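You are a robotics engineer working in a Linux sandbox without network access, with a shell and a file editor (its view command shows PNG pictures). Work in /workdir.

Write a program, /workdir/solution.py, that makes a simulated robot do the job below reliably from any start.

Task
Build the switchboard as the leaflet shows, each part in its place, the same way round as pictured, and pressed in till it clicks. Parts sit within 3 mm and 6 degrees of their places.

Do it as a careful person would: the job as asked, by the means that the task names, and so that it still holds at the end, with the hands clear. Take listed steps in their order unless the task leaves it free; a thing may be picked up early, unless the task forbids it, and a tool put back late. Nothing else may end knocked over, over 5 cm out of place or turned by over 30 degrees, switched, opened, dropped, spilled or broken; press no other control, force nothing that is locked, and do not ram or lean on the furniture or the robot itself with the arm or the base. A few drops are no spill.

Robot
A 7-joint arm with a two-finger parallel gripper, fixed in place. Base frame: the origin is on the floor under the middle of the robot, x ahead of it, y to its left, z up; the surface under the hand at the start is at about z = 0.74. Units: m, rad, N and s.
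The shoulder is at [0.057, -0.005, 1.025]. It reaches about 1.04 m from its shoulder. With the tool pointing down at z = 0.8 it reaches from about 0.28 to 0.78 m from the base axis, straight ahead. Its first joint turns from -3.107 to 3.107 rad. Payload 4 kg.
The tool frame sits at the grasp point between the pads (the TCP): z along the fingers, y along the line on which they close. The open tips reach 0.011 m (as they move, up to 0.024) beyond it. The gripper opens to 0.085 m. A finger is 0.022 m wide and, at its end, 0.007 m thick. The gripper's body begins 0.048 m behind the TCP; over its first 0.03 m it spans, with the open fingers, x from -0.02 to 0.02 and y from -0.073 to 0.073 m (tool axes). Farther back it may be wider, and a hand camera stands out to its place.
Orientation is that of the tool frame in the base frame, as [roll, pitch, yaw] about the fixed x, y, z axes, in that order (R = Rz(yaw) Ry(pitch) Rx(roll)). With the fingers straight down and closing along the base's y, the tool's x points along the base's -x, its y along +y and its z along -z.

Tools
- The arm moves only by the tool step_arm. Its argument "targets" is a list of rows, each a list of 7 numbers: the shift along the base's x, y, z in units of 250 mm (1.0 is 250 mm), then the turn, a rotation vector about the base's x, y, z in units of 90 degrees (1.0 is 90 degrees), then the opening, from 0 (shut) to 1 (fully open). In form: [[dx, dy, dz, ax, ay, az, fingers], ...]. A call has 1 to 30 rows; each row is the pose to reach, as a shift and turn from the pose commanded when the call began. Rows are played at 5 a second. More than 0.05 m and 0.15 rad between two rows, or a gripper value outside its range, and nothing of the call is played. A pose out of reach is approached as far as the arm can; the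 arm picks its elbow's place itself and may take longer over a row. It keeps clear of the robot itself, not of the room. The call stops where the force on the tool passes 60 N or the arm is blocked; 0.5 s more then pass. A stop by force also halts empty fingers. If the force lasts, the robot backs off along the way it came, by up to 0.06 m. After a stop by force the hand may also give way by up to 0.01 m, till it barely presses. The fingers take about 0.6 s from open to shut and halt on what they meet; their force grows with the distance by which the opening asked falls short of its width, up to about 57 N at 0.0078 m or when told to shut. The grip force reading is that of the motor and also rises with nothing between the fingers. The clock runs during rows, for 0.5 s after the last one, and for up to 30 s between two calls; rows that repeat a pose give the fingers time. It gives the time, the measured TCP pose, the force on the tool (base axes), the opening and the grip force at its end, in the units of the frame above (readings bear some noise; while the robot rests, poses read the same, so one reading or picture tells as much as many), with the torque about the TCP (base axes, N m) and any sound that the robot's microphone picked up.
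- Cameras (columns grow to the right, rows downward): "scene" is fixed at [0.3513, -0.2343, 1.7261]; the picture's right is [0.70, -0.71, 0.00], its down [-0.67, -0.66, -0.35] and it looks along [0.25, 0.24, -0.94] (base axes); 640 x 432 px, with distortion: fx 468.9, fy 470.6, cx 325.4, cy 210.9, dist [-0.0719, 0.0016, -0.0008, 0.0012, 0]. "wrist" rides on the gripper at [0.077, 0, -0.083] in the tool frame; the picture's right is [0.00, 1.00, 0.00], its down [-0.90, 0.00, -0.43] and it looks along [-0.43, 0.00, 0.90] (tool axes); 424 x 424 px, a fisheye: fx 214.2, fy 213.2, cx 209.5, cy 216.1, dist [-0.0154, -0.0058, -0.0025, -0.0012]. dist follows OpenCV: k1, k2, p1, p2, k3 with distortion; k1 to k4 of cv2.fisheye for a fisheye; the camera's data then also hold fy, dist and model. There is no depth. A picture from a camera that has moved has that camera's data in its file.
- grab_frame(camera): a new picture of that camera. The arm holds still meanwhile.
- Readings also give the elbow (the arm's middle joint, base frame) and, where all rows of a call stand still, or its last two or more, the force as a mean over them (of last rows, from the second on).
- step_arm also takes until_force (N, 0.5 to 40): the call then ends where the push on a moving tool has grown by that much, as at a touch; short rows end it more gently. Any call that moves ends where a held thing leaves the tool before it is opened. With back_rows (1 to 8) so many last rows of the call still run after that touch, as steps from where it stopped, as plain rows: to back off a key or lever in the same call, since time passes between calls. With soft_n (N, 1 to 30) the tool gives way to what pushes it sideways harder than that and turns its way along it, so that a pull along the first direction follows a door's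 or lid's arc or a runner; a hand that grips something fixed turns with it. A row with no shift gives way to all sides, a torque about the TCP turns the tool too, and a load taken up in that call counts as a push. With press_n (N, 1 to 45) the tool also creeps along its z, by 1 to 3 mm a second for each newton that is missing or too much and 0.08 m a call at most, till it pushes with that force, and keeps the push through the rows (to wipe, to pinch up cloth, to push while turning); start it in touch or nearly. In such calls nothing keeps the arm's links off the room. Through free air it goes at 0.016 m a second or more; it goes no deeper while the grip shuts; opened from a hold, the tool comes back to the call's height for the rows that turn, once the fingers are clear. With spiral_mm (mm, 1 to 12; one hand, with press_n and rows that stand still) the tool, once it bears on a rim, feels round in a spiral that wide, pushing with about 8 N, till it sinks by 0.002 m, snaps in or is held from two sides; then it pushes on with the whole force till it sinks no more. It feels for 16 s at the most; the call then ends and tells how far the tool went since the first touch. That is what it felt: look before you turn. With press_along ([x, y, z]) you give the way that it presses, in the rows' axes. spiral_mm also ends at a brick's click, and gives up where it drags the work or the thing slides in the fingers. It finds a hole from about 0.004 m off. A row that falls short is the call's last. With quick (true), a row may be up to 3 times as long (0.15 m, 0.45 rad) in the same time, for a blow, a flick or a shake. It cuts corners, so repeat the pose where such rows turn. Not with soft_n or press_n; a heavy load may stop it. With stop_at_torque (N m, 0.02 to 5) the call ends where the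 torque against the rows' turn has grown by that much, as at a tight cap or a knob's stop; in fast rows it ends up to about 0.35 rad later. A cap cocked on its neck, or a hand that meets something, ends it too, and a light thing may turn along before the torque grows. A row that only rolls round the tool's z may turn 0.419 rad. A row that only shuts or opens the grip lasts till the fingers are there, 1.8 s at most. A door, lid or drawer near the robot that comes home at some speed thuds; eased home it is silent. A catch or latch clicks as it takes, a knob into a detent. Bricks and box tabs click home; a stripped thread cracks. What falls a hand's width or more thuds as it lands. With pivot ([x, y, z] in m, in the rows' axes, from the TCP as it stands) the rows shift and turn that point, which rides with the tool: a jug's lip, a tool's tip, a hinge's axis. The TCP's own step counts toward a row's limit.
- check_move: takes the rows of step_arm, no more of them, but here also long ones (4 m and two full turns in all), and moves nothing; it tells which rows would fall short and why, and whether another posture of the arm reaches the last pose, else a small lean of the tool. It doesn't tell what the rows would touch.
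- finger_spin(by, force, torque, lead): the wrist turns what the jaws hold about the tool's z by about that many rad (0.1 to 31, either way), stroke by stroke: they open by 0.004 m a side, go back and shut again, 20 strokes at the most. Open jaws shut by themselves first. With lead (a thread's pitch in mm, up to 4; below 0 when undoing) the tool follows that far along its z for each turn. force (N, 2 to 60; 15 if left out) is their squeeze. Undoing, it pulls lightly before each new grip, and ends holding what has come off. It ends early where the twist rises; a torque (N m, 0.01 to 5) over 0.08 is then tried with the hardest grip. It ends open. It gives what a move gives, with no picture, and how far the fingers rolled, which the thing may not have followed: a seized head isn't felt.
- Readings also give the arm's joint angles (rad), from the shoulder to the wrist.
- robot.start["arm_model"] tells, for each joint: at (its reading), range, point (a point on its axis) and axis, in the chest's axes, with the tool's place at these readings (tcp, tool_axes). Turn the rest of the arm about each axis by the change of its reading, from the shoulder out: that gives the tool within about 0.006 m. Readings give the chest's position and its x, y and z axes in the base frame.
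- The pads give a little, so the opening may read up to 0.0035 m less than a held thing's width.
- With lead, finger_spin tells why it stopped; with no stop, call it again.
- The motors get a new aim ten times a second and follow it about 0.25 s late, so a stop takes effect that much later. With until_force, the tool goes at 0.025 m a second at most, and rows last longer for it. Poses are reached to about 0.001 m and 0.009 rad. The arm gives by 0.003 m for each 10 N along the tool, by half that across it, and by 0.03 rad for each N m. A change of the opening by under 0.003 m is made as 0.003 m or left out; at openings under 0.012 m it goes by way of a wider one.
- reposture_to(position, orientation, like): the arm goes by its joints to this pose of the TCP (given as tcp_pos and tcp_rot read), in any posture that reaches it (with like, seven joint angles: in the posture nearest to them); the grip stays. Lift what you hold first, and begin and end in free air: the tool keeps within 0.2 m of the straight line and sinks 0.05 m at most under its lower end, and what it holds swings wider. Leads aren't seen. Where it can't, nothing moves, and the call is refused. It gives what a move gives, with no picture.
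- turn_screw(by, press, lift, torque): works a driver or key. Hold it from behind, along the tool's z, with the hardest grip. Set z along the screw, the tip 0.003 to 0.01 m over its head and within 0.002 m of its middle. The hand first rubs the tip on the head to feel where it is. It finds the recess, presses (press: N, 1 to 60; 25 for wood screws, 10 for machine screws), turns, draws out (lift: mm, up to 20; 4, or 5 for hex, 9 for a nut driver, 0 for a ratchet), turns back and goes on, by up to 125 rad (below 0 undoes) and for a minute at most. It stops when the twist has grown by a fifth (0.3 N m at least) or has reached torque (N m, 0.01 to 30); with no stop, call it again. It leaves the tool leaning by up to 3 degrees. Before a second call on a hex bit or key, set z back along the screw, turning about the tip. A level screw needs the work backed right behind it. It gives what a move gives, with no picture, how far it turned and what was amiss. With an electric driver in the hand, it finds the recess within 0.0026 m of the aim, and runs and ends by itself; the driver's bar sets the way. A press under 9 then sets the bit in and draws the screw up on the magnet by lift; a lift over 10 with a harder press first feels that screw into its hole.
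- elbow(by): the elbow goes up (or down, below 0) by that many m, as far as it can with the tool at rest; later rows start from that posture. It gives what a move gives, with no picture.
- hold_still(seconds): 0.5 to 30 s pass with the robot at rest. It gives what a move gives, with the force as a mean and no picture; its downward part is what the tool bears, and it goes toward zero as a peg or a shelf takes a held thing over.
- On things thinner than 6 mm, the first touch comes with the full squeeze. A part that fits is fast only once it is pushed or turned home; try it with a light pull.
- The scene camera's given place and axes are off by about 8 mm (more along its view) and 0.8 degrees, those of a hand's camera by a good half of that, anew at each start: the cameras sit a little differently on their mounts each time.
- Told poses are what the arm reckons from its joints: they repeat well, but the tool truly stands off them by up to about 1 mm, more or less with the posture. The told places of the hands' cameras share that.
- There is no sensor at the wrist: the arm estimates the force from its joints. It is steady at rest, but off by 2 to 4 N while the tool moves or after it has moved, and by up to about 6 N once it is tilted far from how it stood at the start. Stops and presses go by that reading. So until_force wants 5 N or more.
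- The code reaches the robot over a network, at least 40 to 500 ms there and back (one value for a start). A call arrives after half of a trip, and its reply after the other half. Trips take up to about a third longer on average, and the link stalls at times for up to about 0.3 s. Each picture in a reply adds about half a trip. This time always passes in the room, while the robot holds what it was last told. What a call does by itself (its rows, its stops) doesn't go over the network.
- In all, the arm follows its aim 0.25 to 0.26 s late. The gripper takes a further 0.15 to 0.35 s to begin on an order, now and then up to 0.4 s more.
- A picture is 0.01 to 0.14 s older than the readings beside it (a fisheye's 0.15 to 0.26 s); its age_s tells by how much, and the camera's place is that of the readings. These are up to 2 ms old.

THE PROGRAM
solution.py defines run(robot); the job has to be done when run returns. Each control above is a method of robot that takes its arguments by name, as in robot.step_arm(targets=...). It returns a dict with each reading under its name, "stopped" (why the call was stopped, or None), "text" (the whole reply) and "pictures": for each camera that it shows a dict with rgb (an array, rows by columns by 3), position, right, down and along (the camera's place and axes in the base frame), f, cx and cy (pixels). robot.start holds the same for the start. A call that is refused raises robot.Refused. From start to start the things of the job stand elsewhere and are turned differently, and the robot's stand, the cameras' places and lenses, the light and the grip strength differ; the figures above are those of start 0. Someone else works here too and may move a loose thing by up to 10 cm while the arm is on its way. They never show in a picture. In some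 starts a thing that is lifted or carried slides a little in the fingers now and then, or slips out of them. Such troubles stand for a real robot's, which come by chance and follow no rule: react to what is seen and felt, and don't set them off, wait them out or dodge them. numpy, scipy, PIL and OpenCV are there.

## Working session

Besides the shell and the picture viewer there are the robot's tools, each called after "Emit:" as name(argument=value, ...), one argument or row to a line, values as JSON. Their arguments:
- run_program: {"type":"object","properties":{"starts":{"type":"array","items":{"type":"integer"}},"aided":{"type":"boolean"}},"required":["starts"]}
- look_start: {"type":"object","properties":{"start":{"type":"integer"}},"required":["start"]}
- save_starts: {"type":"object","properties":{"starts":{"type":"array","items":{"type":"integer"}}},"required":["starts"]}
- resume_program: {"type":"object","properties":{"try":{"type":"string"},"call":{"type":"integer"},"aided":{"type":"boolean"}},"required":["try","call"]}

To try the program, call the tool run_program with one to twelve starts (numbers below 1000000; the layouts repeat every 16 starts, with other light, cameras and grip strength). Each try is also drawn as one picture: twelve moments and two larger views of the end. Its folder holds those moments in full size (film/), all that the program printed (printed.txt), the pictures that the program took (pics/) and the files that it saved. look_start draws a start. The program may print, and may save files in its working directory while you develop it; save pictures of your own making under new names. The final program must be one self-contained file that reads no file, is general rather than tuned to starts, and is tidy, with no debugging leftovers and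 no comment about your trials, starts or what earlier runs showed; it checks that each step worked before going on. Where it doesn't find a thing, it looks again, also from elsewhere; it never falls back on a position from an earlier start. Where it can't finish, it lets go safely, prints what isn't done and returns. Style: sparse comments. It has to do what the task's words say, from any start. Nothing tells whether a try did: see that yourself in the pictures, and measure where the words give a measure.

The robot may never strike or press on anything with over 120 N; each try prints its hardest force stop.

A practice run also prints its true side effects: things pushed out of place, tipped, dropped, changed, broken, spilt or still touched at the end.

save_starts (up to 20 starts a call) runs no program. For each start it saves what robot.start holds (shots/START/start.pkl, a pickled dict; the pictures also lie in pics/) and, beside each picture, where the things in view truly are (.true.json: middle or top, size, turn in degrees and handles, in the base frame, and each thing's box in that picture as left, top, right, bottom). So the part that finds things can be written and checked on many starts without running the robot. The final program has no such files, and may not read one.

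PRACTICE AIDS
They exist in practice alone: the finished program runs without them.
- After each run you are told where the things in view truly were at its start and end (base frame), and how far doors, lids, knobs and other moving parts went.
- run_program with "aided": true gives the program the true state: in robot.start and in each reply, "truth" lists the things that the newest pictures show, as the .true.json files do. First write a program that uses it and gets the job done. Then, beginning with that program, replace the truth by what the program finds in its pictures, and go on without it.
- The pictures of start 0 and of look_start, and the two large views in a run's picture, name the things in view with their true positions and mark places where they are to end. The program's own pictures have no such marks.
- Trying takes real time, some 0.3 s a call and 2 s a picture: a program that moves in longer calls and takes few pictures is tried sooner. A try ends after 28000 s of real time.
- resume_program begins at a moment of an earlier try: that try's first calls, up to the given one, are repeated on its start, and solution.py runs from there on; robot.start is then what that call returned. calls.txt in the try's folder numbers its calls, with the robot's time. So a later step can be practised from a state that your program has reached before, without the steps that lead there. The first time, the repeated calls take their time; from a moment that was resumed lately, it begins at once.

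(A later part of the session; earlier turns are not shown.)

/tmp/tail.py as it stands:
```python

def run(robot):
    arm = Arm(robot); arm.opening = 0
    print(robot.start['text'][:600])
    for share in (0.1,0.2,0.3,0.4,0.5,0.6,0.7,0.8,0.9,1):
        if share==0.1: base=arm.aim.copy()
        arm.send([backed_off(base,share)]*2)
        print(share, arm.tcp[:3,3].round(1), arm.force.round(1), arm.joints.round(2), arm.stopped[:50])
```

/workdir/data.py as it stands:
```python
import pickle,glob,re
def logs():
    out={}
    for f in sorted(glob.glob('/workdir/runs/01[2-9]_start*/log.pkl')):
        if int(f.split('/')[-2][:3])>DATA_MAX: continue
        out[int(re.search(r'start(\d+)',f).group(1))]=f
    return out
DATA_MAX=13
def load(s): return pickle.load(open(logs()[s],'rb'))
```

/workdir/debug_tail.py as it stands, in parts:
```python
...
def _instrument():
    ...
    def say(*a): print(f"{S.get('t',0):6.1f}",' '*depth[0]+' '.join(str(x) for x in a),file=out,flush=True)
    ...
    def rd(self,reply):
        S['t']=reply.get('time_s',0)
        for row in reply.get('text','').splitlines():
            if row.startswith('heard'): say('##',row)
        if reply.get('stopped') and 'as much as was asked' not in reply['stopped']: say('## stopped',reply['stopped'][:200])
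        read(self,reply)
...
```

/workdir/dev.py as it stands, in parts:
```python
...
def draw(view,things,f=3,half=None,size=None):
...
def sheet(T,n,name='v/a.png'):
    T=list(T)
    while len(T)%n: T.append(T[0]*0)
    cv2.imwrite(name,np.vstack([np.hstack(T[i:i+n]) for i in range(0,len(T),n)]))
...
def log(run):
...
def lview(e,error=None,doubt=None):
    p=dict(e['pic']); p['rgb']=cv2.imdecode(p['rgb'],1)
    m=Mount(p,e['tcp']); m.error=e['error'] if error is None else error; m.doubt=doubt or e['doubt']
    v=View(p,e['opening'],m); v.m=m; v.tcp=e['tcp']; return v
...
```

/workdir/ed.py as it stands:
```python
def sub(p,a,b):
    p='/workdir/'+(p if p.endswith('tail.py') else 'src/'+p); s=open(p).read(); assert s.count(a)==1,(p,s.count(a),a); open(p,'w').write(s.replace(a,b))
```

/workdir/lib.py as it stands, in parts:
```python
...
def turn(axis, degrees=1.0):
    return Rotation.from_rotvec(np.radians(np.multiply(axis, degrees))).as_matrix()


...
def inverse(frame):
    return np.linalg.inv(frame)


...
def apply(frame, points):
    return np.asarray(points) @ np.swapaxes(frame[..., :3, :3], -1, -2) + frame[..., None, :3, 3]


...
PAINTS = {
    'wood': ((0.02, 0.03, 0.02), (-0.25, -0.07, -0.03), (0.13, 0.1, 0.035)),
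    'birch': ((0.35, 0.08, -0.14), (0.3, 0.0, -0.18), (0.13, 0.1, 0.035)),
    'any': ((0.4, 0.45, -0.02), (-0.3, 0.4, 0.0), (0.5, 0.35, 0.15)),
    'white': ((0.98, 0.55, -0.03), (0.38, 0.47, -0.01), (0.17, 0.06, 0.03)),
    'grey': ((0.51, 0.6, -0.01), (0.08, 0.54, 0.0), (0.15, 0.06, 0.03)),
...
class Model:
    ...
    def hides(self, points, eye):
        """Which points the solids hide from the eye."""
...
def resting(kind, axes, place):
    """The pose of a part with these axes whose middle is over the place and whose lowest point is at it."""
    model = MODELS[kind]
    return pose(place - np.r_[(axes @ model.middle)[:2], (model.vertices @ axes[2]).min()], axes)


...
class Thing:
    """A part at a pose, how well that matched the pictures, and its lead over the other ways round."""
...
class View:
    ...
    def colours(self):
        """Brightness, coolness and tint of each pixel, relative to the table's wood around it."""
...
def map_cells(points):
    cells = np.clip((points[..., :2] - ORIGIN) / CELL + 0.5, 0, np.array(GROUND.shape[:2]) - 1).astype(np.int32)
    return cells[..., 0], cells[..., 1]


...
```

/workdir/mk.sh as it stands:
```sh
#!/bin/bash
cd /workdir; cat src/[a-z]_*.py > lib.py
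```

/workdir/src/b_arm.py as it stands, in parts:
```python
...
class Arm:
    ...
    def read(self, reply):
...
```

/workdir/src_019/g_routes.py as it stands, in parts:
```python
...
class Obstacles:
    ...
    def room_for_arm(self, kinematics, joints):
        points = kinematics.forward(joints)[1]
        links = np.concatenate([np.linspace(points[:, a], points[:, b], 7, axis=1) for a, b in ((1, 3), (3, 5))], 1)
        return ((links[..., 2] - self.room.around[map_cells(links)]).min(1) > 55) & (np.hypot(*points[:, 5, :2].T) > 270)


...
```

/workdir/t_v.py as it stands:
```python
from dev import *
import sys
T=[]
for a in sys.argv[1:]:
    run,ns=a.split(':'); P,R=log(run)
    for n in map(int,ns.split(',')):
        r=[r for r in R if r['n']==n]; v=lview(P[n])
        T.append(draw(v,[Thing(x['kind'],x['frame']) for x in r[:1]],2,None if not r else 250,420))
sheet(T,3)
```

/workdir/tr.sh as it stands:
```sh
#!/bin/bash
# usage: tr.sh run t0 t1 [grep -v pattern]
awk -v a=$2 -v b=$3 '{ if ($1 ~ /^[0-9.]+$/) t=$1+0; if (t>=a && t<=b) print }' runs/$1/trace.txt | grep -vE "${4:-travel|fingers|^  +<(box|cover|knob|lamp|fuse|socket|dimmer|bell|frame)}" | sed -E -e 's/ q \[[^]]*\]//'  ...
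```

View /workdir/runs/027_start46/film.png

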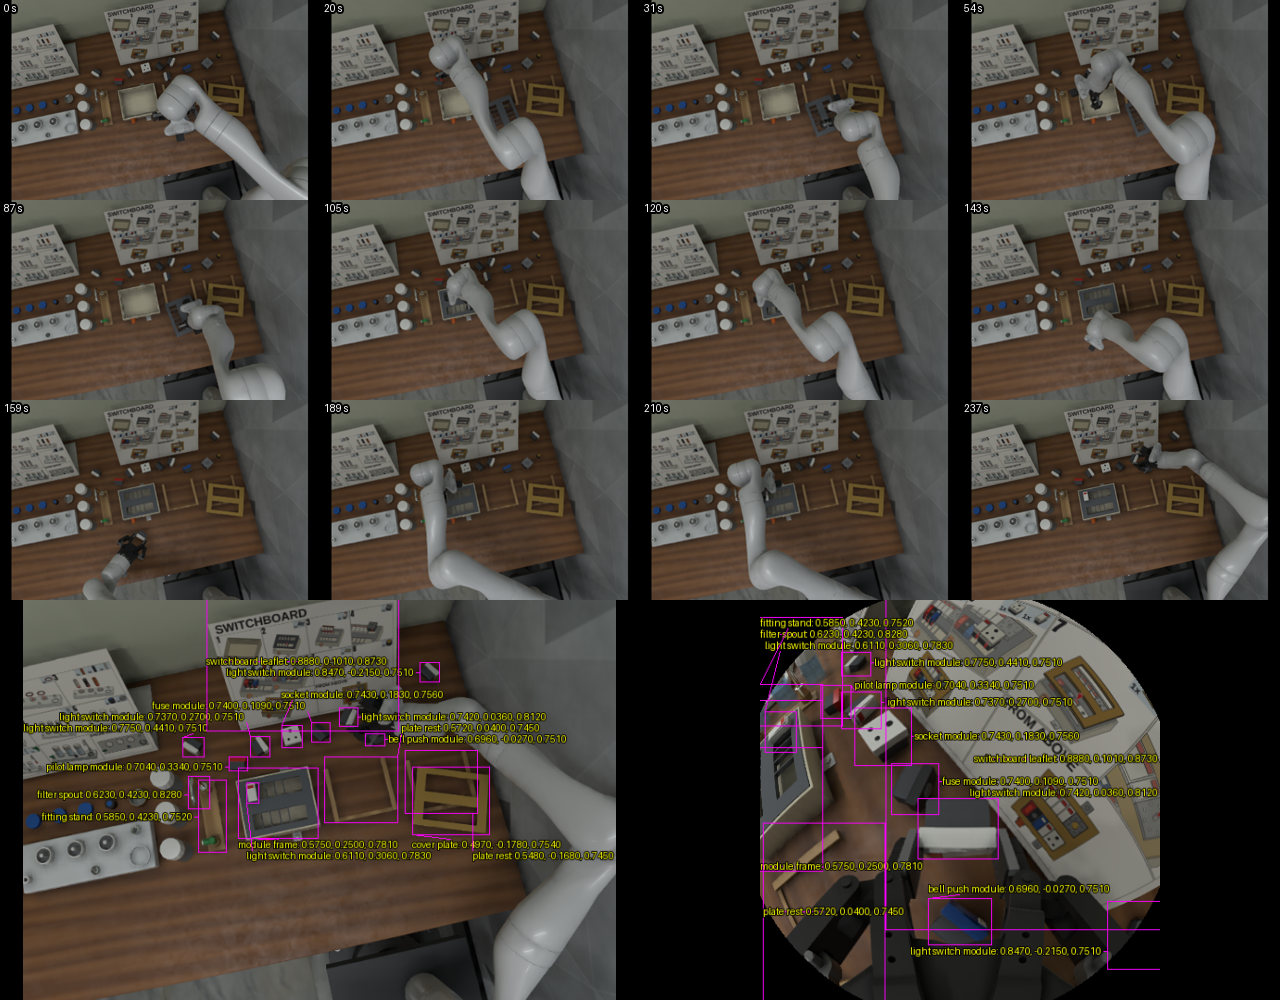

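```bash
cd /workdir; cat > /tmp/e.py <<'EOF'
from ed import sub
sub('g_routes.py', """        return ((links[..., 2] - self.room.around[map_cells(links)]).min(1) > 55) & (np.hypot(*points[:, 5, :2].T) > 270)""",
"""        off_wall = (points[:, [3, 5], 1] > self.room.right + np.array([115, 70])).all(1)
        return ((links[..., 2] - self.room.around[map_cells(links)]).min(1) > 55) & (np.hypot(*points[:, 5, :2].T) > 270) & off_wall""")
EOF
python /tmp/e.py; python - <<'EOF'
s=open('/workdir/debug_tail.py').read()
s=s.replace("if row.startswith('heard'): say('##',row)","if not row.startswith(('time_s','tcp_','wrist_force','mean force','torque','grip_width','grasp_force','joint angles','elbow','joints allow','chest ','stopped')): say('##',row[:160])")
open('/workdir/debug_tail.py','w').write(s)
EOF
grep -n "!!\|##" runs/026_start36/trace.txt | grep -v "heard: snap\|heard: click" | cut -c1-200; cat runs/026_start36/printed.txt
```

```text
240: 504.2   ## stopped stopped in row 8: the force on the tool passed its limit at 60 N (the readings are from after the stop); the commanded pose is now the measured one
331: 675.4   ## stopped stopped in row 5: the force on the tool passed its limit at 60 N (the readings are from after the stop); the commanded pose is now the measured one
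455: 900.4 pick !! Lost the switch is no longer there
498: 974.4 pick !! Lost the grip on the knob failed
537:1033.7 pick !! Lost the switch is no longer there
583:1122.2 choose !! Lost the switch is out of reach
618:1175.9 choose !! Lost the switch is out of reach
651:1232.6 choose !! Lost the switch is out of reach
684:1290.8 choose !! Lost the switch is out of reach
717:1349.4 choose !! Lost the switch is out of reach
756:1428.7 pick !! Lost the switch is no longer there
790:1479.4 choose !! Lost the switch is out of reach
frame: clicked in
switch: clicked in
switch: clicked in
switch: clicked in
switch: clicked in
dimmer: clicked in
bell push: clicked in
fuse: clicked in
lamp: clicked in
socket: clicked in
trying again: the switch is no longer there
trying again: the grip on the knob failed
trying again: the switch is no longer there
trying again: the switch is out of reach
trying again: the switch is out of reach
trying again: the switch is out of reach
trying again: the switch is out of reach
trying again: the switch is out of reach
trying again: the switch is no longer there
trying again: the switch is out of reach
too many searches
robot 1479s real 1468s cpu 182s pics 218 rss 353
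```

```bash
cd /workdir; ./tr.sh 026_start36 880 1130 "travel|fingers" | grep -v "m 0.00" | cut -c1-210; python t_v.py 026_start36:93,94
```

```text
 880.3 feel [538.8,55.2,820.9 y90] -> True tcp [538.8,55.1,822.6 y90] F [1, 0, 1] w 0 clicks 0 TOUCH 
 882.4 push 17 tcp [538.8,55.2,822.3 y90] F [0, 0, 18] w 0 clicks 0 
 884.6 push 21 tcp [538.7,55.2,822.3 y90] F [0, 0, 21] w 0 clicks 0 
 886.7 push 25 tcp [538.7,55.1,822.2 y90 l-1,0] F [0, 1, 26] w 0 clicks 0 
 888.9 push 29 tcp [538.5,55.2,822.2 y90 l-1,0] F [1, 0, 27] w 0 clicks 0 
 891 ## heard: snap
 891 push 33 tcp [538.1,55,821.1 y90 l-1,0] F [0, 0, 34] w 0 clicks 1 
 893.3 fasten 
 893.3 choose switch [538.7,88.9,765.4 y-90] -> <switch [789.8, -354.5, 750.6] up[1, 0, 0.07] yaw -12 m 0.52> <grip y w44.3 o58.3 c0.6> [400,12,740 y-90] False 
 893.3 pick <switch [789.8, -354.5, 750.6] up[1, 0, 0.07] yaw -12 m 0.52> <grip y w44.3 o58.3 c0.6>
 900.4 pick !! Lost the switch is no longer there
 900.4 put_down 
 900.4 search 
 945.6 take_stock 
 <cover [548.2, -341, 754.9] yaw 82 m 0.79> TRUE d [-0.2, 0, -0.9] yaw 82 tilt 0
 <knob [858.5, -371.3, 747.5] yaw -120 m 0.66> TRUE d [-1.5, 0.3, -0.5] yaw -179 tilt 0
 <switch [595.1, 444.3, 757.5] yaw -2 m 0.40> TRUE d [15.9, -288.3, 25.5] yaw -90 tilt 0 
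 945.6 choose switch [538.7,88.9,765.4 y-90] -> <knob [858.5, -371.3, 747.5] yaw -120 m 0.66> <grip x w24 o33 c5.7 skew> [400,12,740 y15] False 
 945.6 pick <knob [858.5, -371.3, 747.5] yaw -120 m 0.66> <grip x w24 o33 c5.7 skew>
 966.4 refit -> True <knob [856.8, -371, 747.5] yaw -120 m 0.84> pic 93 TRUE d [0.2, 0, -0.5] yaw -179 tilt 0 lead 0.00 
 969.9 feel [842.8,-362.9,770.6 y150 l0,35] -> False tcp [841.9,-362.9,770.5 y150 l-0,35] F [2, -1, 2] w 32.8 clicks 0 
 969.9 refit -> True <knob [856.7, -371.1, 747.5] yaw -121 m 0.68> pic 94 TRUE d [0.3, 0.1, -0.5] yaw -179 tilt 0 lead 0.00 
 974.4 pick !! Lost the grip on the knob failed
 974.4 put_down 
 974.4 search 
1018.8 take_stock 
 <cover [548.2, -341.1, 754.8] yaw 82 m 0.79> TRUE d [-0.2, 0.1, -0.8] yaw 82 tilt 0
 <knob [881.8, -375.2, 747.5] yaw 120 m 0.82> TRUE d [-0.8, 0.2, -0.5] yaw 97 tilt 0
 <switch [491.8, 443.1, 757.5] yaw -0 m 0.39> TRUE d [119.2, -287.1, 25.5] yaw -90 tilt 0 
1018.8 choose switch [538.7,88.9,765.4 y-90] -> <switch [491.8, 443.1, 757.5] yaw -0 m 0.39> <grip y w44.3 o58.3 c1.2> [400,12,740 y-90] False 
1018.8 pick <switch [491.8, 443.1, 757.5] yaw -0 m 0.39> <grip y w44.3 o58.3 c1.2>
1033.7 refit -> True <switch [474.2, 471.7, 765.3] up[0.72, 0.02, 0.69] yaw 2 m 0.42> pic 110 TRUE d [136.8, -315.7, 17.7] yaw -90 tilt 0 lead 0.04 
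1033.7 pick !! Lost the switch is no longer there
1033.7 put_down 
1033.7 search 
1083.7 take_stock 
 <cover [548.4, -340.5, 755.3] yaw -98 m 0.89> TRUE d [-0.4, -0.5, -1.3] yaw 82 tilt 0
 <knob [881.9, -375.4, 747.5] yaw 119 m 0.73> TRUE d [-0.9, 0.4, -0.5] yaw 97 tilt 0
 <switch [594.5, 444.6, 757.5] yaw -0 m 0.42> TRUE d [16.5, -288.6, 25.5] yaw -90 tilt 0 
1083.7 choose switch [538.7,88.9,765.4 y-90] -> <knob [881.9, -375.4, 747.5] yaw 119 m 0.73> <grip y w24 o33 c5.7 skew> [400,12,740 y-106] False 
1083.7 pick <knob [881.9, -375.4, 747.5] yaw 119 m 0.73> <grip y w24 o33 c5.7 skew>
1103.1 refit -> True <knob [881.3, -375.5, 747.5] yaw 119 m 0.90> pic 126 TRUE d [-0.3, 0.5, -0.5] yaw 97 tilt 0 lead 0.00 
1106.6 feel [867.3,-367.5,770.6 y150 l0,35] -> False tcp [867.1,-367.2,770.2 y150 l0,35] F [1, 0, 0] w 32.8 clicks 0 
1106.6 refit -> True <knob [881, -374.3, 747.5] yaw 119 m 0.69> pic 127 TRUE d [0, -0.7, -0.5] yaw 97 tilt 0 lead 0.00 
1110.2 lay [400,12,740 y-106] 33
1119.5 feel [404.2,-3.8,769.3 y-75 l0,35] -> False tcp [404.5,-3.7,770.2 y-75 l-0,35] F [2, 0, 2] w 23.5 clicks 0 
1122.2 choose !! Lost the switch is out of reach
1122.2 put_down 
1122.2 search 
```

View /workdir/v/a.png

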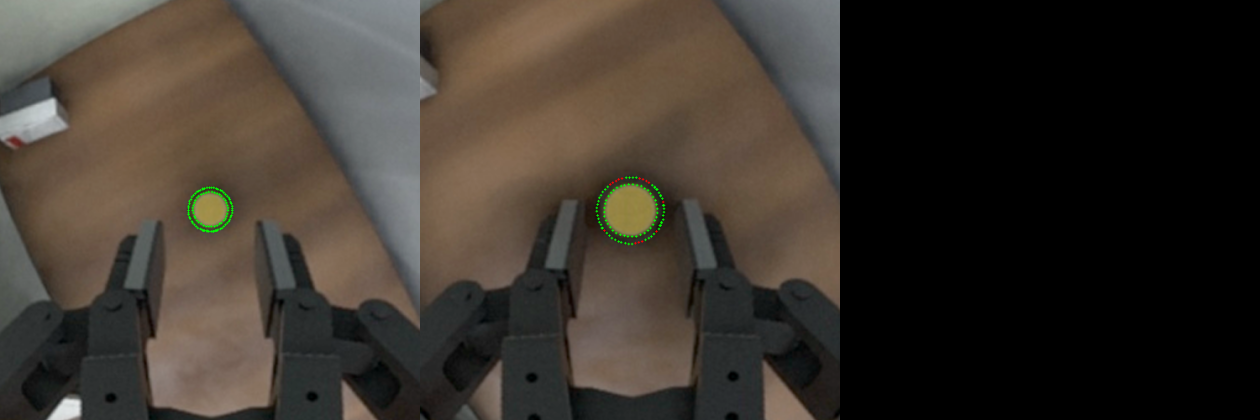

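```bash
cd /workdir; cat tf.sh t_find.py t_refit.py t_s.py t_sv.py t_v.py; grep -n "!!\|##" runs/026_start23/trace.txt | grep -v "heard: snap\|heard: click" | cut -c1-200
```

```text
export OMP_NUM_THREADS=1 OPENBLAS_NUM_THREADS=1; python t_find.py 16 42 17 19 27 34 37 > o1.txt & python t_find.py 23 25 29 36 38 40 44 47 > o2.txt; wait; cat o1.txt o2.txt
from dev import *
import sys
cal=pickle.load(open('cal.pkl','rb'))
for s in ([int(a) for a in sys.argv[1:]] or data.logs()):
    L,m,V=views(s,['far','near','calib','hub'],cal[s][0]); TR=truths(L)
    t0=time.time(); r=Room(V); flat=np.zeros_like(r.heights)
    area=r.low&(GROUND[...,1]<500)&(GROUND[...,0]>230)
    B=discover(['box'],V,[],r,flat,r.open); t1=time.time()
    known=[Thing('box',cal[s][1])]; out=[]
    for k in PLATES:
        F=discover([k],V,known,r,flat+8,r.open); out+=F; known+=F[:1]
    t2=time.time()
    out+=discover(SMALL,V,known,r,flat,area&(surface(known)==0))
    msg=[]; hit=set()
    for t in out:
        d=[np.linalg.norm(np.array(u['centre'])*1e3-t.middle) for u in TR]; i=int(np.argmin(d)); u=TR[i]
        tilt=np.degrees(np.arccos(t.frame[2,2]))
        ok=d[i]<4 and KIND[u['name']]==t.kind and abs(tilt-u['tilt'])<4
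        if ok and u['tilt']<45 and t.kind!='knob':
            ok=abs((heading(t.frame[:,0])-u['yaw']+45)%(360/SYMMETRY.get(t.kind,1))-45)<4
        if ok: hit.add(i); msg.append(f'{t.match*100:.0f}')
        else: msg.append(f'[{t.kind} {t.middle[:2].astype(int)} {t.match*100:.0f} tilt {tilt:.0f} yaw {heading(t.frame[:,0]):.0f}'+(f' ~{u["name"]} {d[i]:.0f} {u["tilt"]} {u["yaw"]}]' if d[i]<30 else ']'))
    print(s,f't {t1-t0:.0f} {t2-t1:.0f} {time.time()-t2:.0f} box',[(round(float(b.match),2),round(float(np.linalg.norm(b.middle-known[0].middle)))) for b in B],' '.join(msg),'MISS',[(u['name'],u['centre']) for i,u in enumerate(TR) if i not in hit],flush=True)
from dev import *
import sys
for run in sys.argv[1:]:
    P,R=log(run); out=[]
    for r in R:
        if r['tag']!='refit': continue
        e=P[r['n']]; v=lview(e); t=Thing(r['kind'],r['before'],0.1); O=[Thing(*o) for o in r['others']]; v.explain(O); t0=time.time()
        ok=refit(t,v,[o for o in O if np.linalg.norm(o.middle-t.middle)<150])
        U=[u for u in e['truth'] or [] if KIND.get(u['name'])==t.kind]
        if not U: out.append(f'[{r["n"]} none {t.match:.2f}]'); continue
        u=min(U,key=lambda u:np.linalg.norm(np.array(u['centre'])*1e3-t.middle)); d=np.linalg.norm(np.array(u['centre'])*1e3-t.middle); tilt=np.degrees(np.arccos(min(t.frame[2,2],1)))
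        out.append(f'{t.match*100:.0f}' if ok and d<3 and abs(tilt-u['tilt'])<3 else f'[{r["n"]} {t.kind} m{t.match:.2f} d{d:.1f} tilt {tilt:.0f}/{u["tilt"]} {time.time()-t0:.1f}s]')
    print(run,' '.join(out))
from dev import *
import sys
run,s,n0,n1,nb=sys.argv[1],*map(int,sys.argv[2:6]); P,R=log(run)
job=jobat(run,s,n0-1,P,R); T=job.loose; job.board+=T[:nb]; job.loose=T[nb:]; job.done=nb
V=[lview(P[i]) for i in range(n0,n1)]; t0=time.time(); job.take_stock(V); print(time.time()-t0)
for t in job.loose: print(t.kind,t.middle.round(),t.frame[2,:3].round(2),round(t.match,2))
rm=job.room; print(rm.front,rm.back,rm.right,rm.left)
im=cv2.applyColorMap(np.uint8(np.clip(job.obstacles().heights*2.5,0,255)),cv2.COLORMAP_VIRIDIS); im[~rm.low]//=2
cv2.imwrite('v/b.png',im[::-1,::-1])
if len(sys.argv)>6:
    c=np.array([*map(float,sys.argv[6:9])]); T=[]
    for v in V:
        u=v.pixels(spot(v.back,c)).round().astype(int)
        if v.seen[v.cells(spot(v.back,c))]:
            im=cv2.copyMakeBorder(v.rgb[...,::-1].astype(np.uint8),40,40,40,40,0)[u[1]:u[1]+80,u[0]:u[0]+80]; T.append(cv2.resize(im,(220,220),interpolation=cv2.INTER_CUBIC))
    while len(T)%3: T.append(T[0]*0)
    A=np.vstack([np.hstack(T[i:i+3]) for i in range(0,len(T),3)]); cv2.imwrite('v/a.png',np.vstack([A,cv2.imread('v/b.png')]))
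pickle.dump((job.room,job.board,job.loose),open('/tmp/j.pkl','wb'))
from dev import *
import sys
run,n0,n1=sys.argv[1],int(sys.argv[2]),int(sys.argv[3]); P,R=log(run); r=[r for r in R if r['n']>=n1][0]
t=Thing(r['kind'],r['before']); O=[Thing(*o) for o in r['others']]
V=[lview(P[i]) for i in range(n0,n1)]
for v in V: v.explain(O)
T=[]
for v in best_views(V,t.middle+[0,0,5],surface(O),6):
    c=Thing(t.kind,t.frame); sh=fit_edges([c],[v],pose(c.middle),[.3]*6,(1.5,))[2]
    print(V.index(v),round(np.linalg.norm(v.frame[:3,3]-t.middle)),round(sh,2),evidence(t.model,[v],t.frame[None])[1].round(2))
    T.append(draw(v,[t],4,100,300))
sheet(T,3)
from dev import *
import sys
T=[]
for a in sys.argv[1:]:
    run,ns=a.split(':'); P,R=log(run)
    for n in map(int,ns.split(',')):
        r=[r for r in R if r['n']==n]; v=lview(P[n])
        T.append(draw(v,[Thing(x['kind'],x['frame']) for x in r[:1]],2,None if not r else 250,420))
sheet(T,3)
64: 163.8   ## stopped stopped in row 17: the held thing left the tool; the commanded pose is now the measured one
65: 163.8  travel !! Trouble the part left the fingers
66: 163.8 lay !! Trouble the part left the fingers
167: 393.3   ## stopped stopped in row 8: the held thing left the tool; the commanded pose is now the measured one
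168: 393.3  travel !! Trouble the part left the fingers
169: 393.3 insert !! Trouble the part left the fingers
227: 510.7   ## stopped stopped in row 4: the force on the tool passed its limit at 60 N (the readings are from after the stop); the commanded pose is now the measured one
299: 684.7   ## stopped stopped in row 4: the held thing left the tool; the commanded pose is now the measured one
300: 684.7  travel !! Trouble the part left the fingers
301: 684.7 lay !! Trouble the part left the fingers
343: 780.7 pick !! Lost the switch is no longer there
384: 867.3 pick !! Lost the switch is no longer there
426: 961.4 pick !! Lost the switch is no longer there
477:1074.7 pick !! Lost the switch is no longer there
590:1339.0  ## stopped stopped in row 4: the held thing left the tool; the commanded pose is now the measured one
591:1339.0 pick !! Trouble the part left the fingers
721:1619.6   ## stopped stopped in row 8: the force on the tool passed its limit at 60 N (the readings are from after the stop); the commanded pose is now the measured one
813:1817.2 pick !! Lost the switch is no longer there
854:1902.1 pick !! Lost the switch is no longer there
```

```bash
cd /workdir; export OMP_NUM_THREADS=1 OPENBLAS_NUM_THREADS=1; ./mk.sh; python t_refit.py 026_start23 026_start36 026_start19 026_start27 > /tmp/r1.txt & python t_refit.py 026_start37 026_start42 026_start46 026_start47 > /tmp/r2.txt; wait; cat /tmp/r1.txt /tmp/r2.txt; grep -n "refit " runs/026_start23/trace.txt | sed -n '30,50p' | cut -c1-260
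```

```text
026_start23 88 80 72 75 68 [37 switch m0.78 d3.3 tilt 86/85 0.0s] 80 66 76 71 71 69 75 69 69 59 75 47 73 64 76 61 84 73 70 [75 switch m0.67 d3.7 tilt 86/85 0.0s] 45 [92 switch m0.53 d6.5 tilt 0/85 0.1s] 46 [109 switch m0.51 d7.8 tilt 0/85 0.1s] 47 [126 switch m0.45 d6.5 tilt 0/85 0.1s] 45 [143 switch m0.49 d8.2 tilt 0/85 0.2s] 79 45 [146 switch m0.43 d7.6 tilt 0/85 0.2s] 47 [163 switch m0.55 d8.3 tilt 0/85 0.1s] 80 73 76 84 73 64 81 89 78 94 68 94 67 75 63 63 75 [199 fuse m0.68 d3.4 tilt 86/85 0.0s] [200 fuse m0.84 d3.7 tilt 86/85 0.0s] 93 83 72 71 64 84 78 71 87 82 46 [215 switch m0.49 d13.0 tilt 0/85 0.2s] 75 44 [218 switch m0.44 d3.4 tilt 86/85 0.1s] 45 [235 switch m0.57 d7.1 tilt 0/85 0.1s]
026_start36 90 91 77 75 73 69 74 50 73 75 78 93 81 72 80 78 77 92 82 72 76 62 65 45 51 77 71 74 72 77 59 84 74 93 73 73 69 75 78 91 96 91 82 77 73 76 94 77 75 92 82 [77 switch m0.00 d200.6 tilt 86/85 0.2s] 86 69 [110 switch m0.44 d337.1 tilt 46/0 0.2s] 88 65 [203 switch m0.43 d333.3 tilt 47/0 0.2s]
026_start19 92 91 81 91 84 75 78 78 89 85 87 73 86 87 76 73 79 64 97 85 [43 bell push m0.88 d4.4 tilt 86/85 0.0s] [44 bell push m0.90 d3.1 tilt 86/85 0.1s] [45 bell push m0.85 d3.1 tilt 86/85 0.0s] 73 73 81 79 84 82 69 78 72 79 74 74 75 90 87 79 97 72 79 78 80 94 84 78 89 73 91 69 69 [79 switch m0.66 d3.4 tilt 86/85 0.0s] 87 68 65 77 79 51 73 72 86 87 75 88 75
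026_start27 93 87 79 80 78 76 80 65 86 62 74 72 82 64 87 71 75 69 81 61 82 77 78 78 77 75 81 62 94 82 80 77 78 80 82 66 79 80 77 [63 lamp m0.71 d3.7 tilt 86/85 0.0s] [64 lamp m0.80 d3.5 tilt 86/85 0.1s] [65 lamp m0.68 d10.1 tilt 86/85 0.0s] 81 74 91 82 79 80 78 73 77 53 57 74 87 [84 knob m0.71 d3.6 tilt 0/0 0.1s] 92 81
026_start37 85 86 84 72 72 75 75 73 68 69 62 75 74 75 64 72 76 71 64 66 47 86 86 64 71 67 64 58 80 62 87 92 75 77 71 73 73 83 70 69 84 83 [83 switch m0.70 d3.4 tilt 86/85 0.0s] [84 switch m0.71 d3.5 tilt 86/85 0.0s] 73 68 74 74 65 46 60 57 68 39 80
026_start42 93 90 72 67 78 77 56 77 [25 switch m0.65 d4.5 tilt 86/85 0.1s] 79 67 74 76 78 [32 switch m0.65 d3.2 tilt 86/85 0.1s] 80 66 71 75 75 67 78 70 87 82 72 [46 switch m0.69 d3.5 tilt 86/85 0.0s] 80 68 84 88 [52 dimmer m0.65 d3.0 tilt 76/0 0.2s] 88 87 88 82 82 76 81 72 74 82 92 89 82 88 77 94 80 74 90 82 83 80 80 75 72 80 [84 switch m0.52 d3.4 tilt 0/0 0.2s] 79 88 79 [90 knob m0.57 d3.2 tilt 0/0 0.1s] 53 85
026_start46 91 89 77 84 77 71 73 59 83 82 76 78 86 84 75 73 72 55 86 86 81 92 81 74 77 79 76 77 76 76 79 70 89 87 74 76 75 85 80 81 77 74 72 70 86 94 97 76 64 79 77 89 73 83 90 86 91 92 77 76 79 70 83 91 71 40 86 68
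026_start47 93 91 86 71 76 73 83 77 79 80 79 72 81 72 82 86 77 50 86 87 67 63 83 59 69 80 80 80 65 83 61 95 81 79 76 71 69 80 83 81 89 86 68 93 85 81 88 84 66 63 64 81 69 85 79
383: 865.1  refit <switch [364.1, 168.8, 750.6] up[-1.0, 0.0, 0.07] yaw -67 m 0.48>   -> True <switch [364.6, 169.8, 750.6] up[-1.0, 0.0, 0.07] yaw -69 m 0.44> pic 109 TRUE d [1.4, -1.8, 0.4] yaw -65.0 tilt 85 lead 0.13 (0.1s)
423: 954.6  refit <switch [364.9, 167.9, 750.6] up[-1.0, 0.0, 0.07] yaw -65 m 0.75>   -> True <switch [364.1, 169.3, 750.6] up[-1.0, 0.0, 0.07] yaw -66 m 0.50> pic 125 TRUE d [1.9, -1.3, 0.4] yaw -65.0 tilt 85 lead 0.08 (0.1s)
425: 959.2  refit <switch [364.1, 169.3, 750.6] up[-1.0, 0.0, 0.07] yaw -66 m 0.50>   -> True <switch [369.0, 161.4, 757.5] up[0.0, 0.0, 1.0] yaw -75 m 0.44> pic 126 TRUE d [-3.0, 6.6, -6.5] yaw -65.0 tilt 85 lead 0.02 (0.1s)
464:1043.4  refit <switch [365.2, 168.3, 750.6] up[-1.0, 0.0, 0.07] yaw -66 m 0.70>   -> True <switch [363.9, 169.6, 750.6] up[-1.0, 0.0, 0.07] yaw -66 m 0.47> pic 142 TRUE d [2.1, -1.6, 0.4] yaw -65.0 tilt 85 lead 0.13 (0.1s)
466:1047.8  refit <switch [363.9, 169.6, 750.6] up[-1.0, 0.0, 0.07] yaw -66 m 0.47>   -> True <switch [366.2, 168.7, 757.5] up[0.0, 0.0, 1.0] yaw 112 m 0.55> pic 143 TRUE d [-0.2, -0.7, -6.5] yaw -65.0 tilt 85 lead 0.02 (0.1s)
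470:1058.0  refit <switch [366.2, 168.7, 757.5] up[0.0, 0.0, 1.0] yaw 112 m 0.55>   -> True <switch [365.8, 167.4, 750.6] up[1.0, 0.0, 0.07] yaw 115 m 0.79> pic 144 TRUE d [0.2, 0.6, 0.4] yaw -65.0 tilt 85 lead 0.00 (0.1s)
474:1068.0  refit <switch [365.8, 167.4, 750.6] up[1.0, 0.0, 0.07] yaw 115 m 0.79>   -> True <switch [363.9, 169.5, 750.6] up[1.0, 0.0, 0.07] yaw 114 m 0.46> pic 145 TRUE d [2.1, -1.5, 0.4] yaw -65.0 tilt 85 lead 0.00 (0.1s)
476:1072.4  refit <switch [363.9, 169.5, 750.6] up[1.0, 0.0, 0.07] yaw 114 m 0.46>   -> True <switch [370.6, 167.2, 757.5] up[0.0, 0.0, 1.0] yaw 102 m 0.46> pic 146 TRUE d [-4.6, 0.8, -6.5] yaw -65.0 tilt 85 lead 0.02 (0.1s)
515:1156.7  refit <switch [365.5, 168.4, 750.6] up[-1.0, 0.0, 0.07] yaw -66 m 0.70>   -> True <switch [363.6, 169.3, 750.6] up[-1.0, 0.0, 0.07] yaw -66 m 0.51> pic 162 TRUE d [2.4, -1.3, 0.4] yaw -65.0 tilt 85 lead 0.15 (0.1s)
517:1161.2  refit <switch [363.6, 169.3, 750.6] up[-1.0, 0.0, 0.07] yaw -66 m 0.51>   -> True <switch [366.9, 169.7, 757.5] up[0.0, 0.0, 1.0] yaw 108 m 0.55> pic 163 TRUE d [-0.9, -1.7, -6.5] yaw -65.0 tilt 85 lead 0.02 (0.1s)
522:1171.3  refit <switch [807.3, 249.4, 750.6] up[1.0, 0.0, 0.07] yaw -112 m 0.88>   -> True <switch [806.9, 249.3, 750.6] up[1.0, 0.0, 0.07] yaw -114 m 0.80> pic 164 TRUE d [1.1, -0.3, 0.4] yaw -114.0 tilt 85 lead 0.15 (0.0s)
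524:1175.8  refit <switch [806.9, 249.3, 750.6] up[1.0, 0.0, 0.07] yaw -114 m 0.80>   -> True <switch [807.2, 249.3, 750.6] up[1.0, 0.0, 0.07] yaw -114 m 0.79> pic 165 TRUE d [0.8, -0.3, 0.4] yaw -114.0 tilt 85 lead 0.15 (0.0s)
534:1207.1  refit <switch [420.0, 102.0, 750.6] up[1.0, 0.0, 0.07] yaw 180 m 0.79>   -> True <switch [419.7, 101.7, 750.6] up[1.0, 0.0, 0.07] yaw 178 m 0.77> pic 166 TRUE d [1.3, 0.3, 0.4] yaw 179.0 tilt 85 lead 0.15 (0.1s)
536:1211.6  refit <switch [419.7, 101.7, 750.6] up[1.0, 0.0, 0.07] yaw 178 m 0.77>   -> True <switch [421.0, 103.0, 750.6] up[1.0, 0.0, 0.07] yaw 179 m 0.76> pic 167 TRUE d [0.0, -1.0, 0.4] yaw 179.0 tilt 85 lead 0.15 (0.0s)
545:1230.8  refit <switch [420.0, 102.0, 757.5] up[0.0, 0.0, 1.0] yaw 135 m 0.76>   -> True <switch [420.8, 102.1, 757.5] up[0.0, 0.0, 1.0] yaw 135 m 0.72> pic 168 TRUE d [0.2, -0.1, 0.5] yaw 135.0 tilt 0 lead 0.15 (0.0s)
547:1235.4  refit <switch [420.8, 102.1, 757.5] up[0.0, 0.0, 1.0] yaw 135 m 0.72>   -> True <switch [420.8, 102.1, 757.5] up[0.0, 0.0, 1.0] yaw 134 m 0.76> pic 169 TRUE d [0.2, -0.1, 0.5] yaw 135.0 tilt 0 lead 0.15 (0.1s)
568:1288.3  refit <dimmer [866.9, -314.3, 761.0] up[0.0, 0.0, 1.0] yaw 160 m 0.83>   -> True <dimmer [867.0, -313.0, 761.0] up[0.0, 0.0, 1.0] yaw 161 m 0.82> pic 171 TRUE d [-0.0, -1.0, 0.0] yaw -20.0 tilt 0 lead 0.09 (0.1s)
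575:1305.9  refit <dimmer [770.4, -338.9, 761.0] up[0.0, 0.0, 1.0] yaw 161 m 0.82>   -> True <dimmer [763.6, -337.1, 761.0] up[0.0, 0.0, 1.0] yaw 161 m 0.90> pic 172 TRUE d [0.4, -0.9, 0.0] yaw -19.0 tilt 0 lead 0.09 (0.1s)
577:1310.4  refit <dimmer [763.6, -337.1, 761.0] up[0.0, 0.0, 1.0] yaw 161 m 0.90>   -> True <dimmer [763.6, -337.3, 761.0] up[0.0, 0.0, 1.0] yaw 161 m 0.80> pic 173 TRUE d [0.4, -0.7, 0.0] yaw -19.0 tilt 0 lead 0.06 (0.0s)
586:1330.0  refit <dimmer [420.0, 102.0, 761.0] up[0.0, 0.0, 1.0] yaw -90 m 0.80>   -> True <dimmer [419.7, 101.9, 761.0] up[0.0, 0.0, 1.0] yaw -91 m 0.94> pic 174 TRUE d [0.3, 0.1, 0.0] yaw 90.0 tilt 0 lead 0.10 (0.0s)
588:1334.6  refit <dimmer [419.7, 101.9, 761.0] up[0.0, 0.0, 1.0] yaw -91 m 0.94>   -> True <dimmer [419.7, 102.3, 761.0] up[0.0, 0.0, 1.0] yaw -91 m 0.72> pic 175 TRUE d [0.3, -0.3, 0.0] yaw 90.0 tilt 0 lead 0.15 (0.0s)
```

```bash
cd /workdir; cat > t_dark.py <<'EOF'
from dev import *
import sys
P,R=log('026_start23')
T=[]
for n in (125,126,142,143,144,145):
    v=lview(P[n]); t=Thing('switch',resting('switch',turn(Z,-65)@turn(Y,85.7),np.array([366,168,740.])))
    if abs(t.frame[2,0]+1)>0.1: print('?')
    C=v.colours(); m=t.model; Pl=v.back@t.frame; eye=inverse(Pl)[:3,3]
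    vis=(m.normals@eye>m.depths+20)&~m.hides(m.points,eye)
    cells=v.cells(apply(Pl,m.points)); vis&=v.seen[cells]
    out=[]
    nn=m.normals.round().astype(int)
    for key in {(p,*q) for p,q in zip(m.paints[vis],nn[vis])}:
        s=vis&(m.paints==key[0])&(nn==key[1:]).all(1)
        if s.sum()>8: out.append(f'{list(PAINTS)[key[0]]}{list(map(int,key[1:]))} {np.median(C[cells][s],0)}')
    print(n,' | '.join(out)); T.append(draw(v,[t],2,200,400))
sheet(T,3)
EOF
python t_dark.py
```

```text
125 white[-1, 0, 0] [ 0.81  0.49 -0.04] | body[-1, 0, 0] [ 0.11  0.49 -0.02] | white[0, 0, 1] [-0.07  0.32 -0.05]
126 white[0, 0, 1] [-0.13  0.32  0.01]
142 white[-1, 0, 0] [ 0.8   0.49 -0.04] | body[-1, 0, 0] [ 0.    0.49 -0.03] | white[0, 0, 1] [-0.09  0.33 -0.04]
143 white[0, 0, 1] [-0.12  0.33  0.01]
144 body[0, 0, -1] [-0.39  0.31  0.05] | body[-1, 0, 0] [ 0.05  0.63 -0.02] | white[-1, 0, 0] [ 0.9   0.54 -0.04]
145 white[-1, 0, 0] [ 0.79  0.5  -0.04] | body[-1, 0, 0] [ 0.02  0.5  -0.02] | white[0, 0, 1] [-0.1   0.32 -0.05]
```

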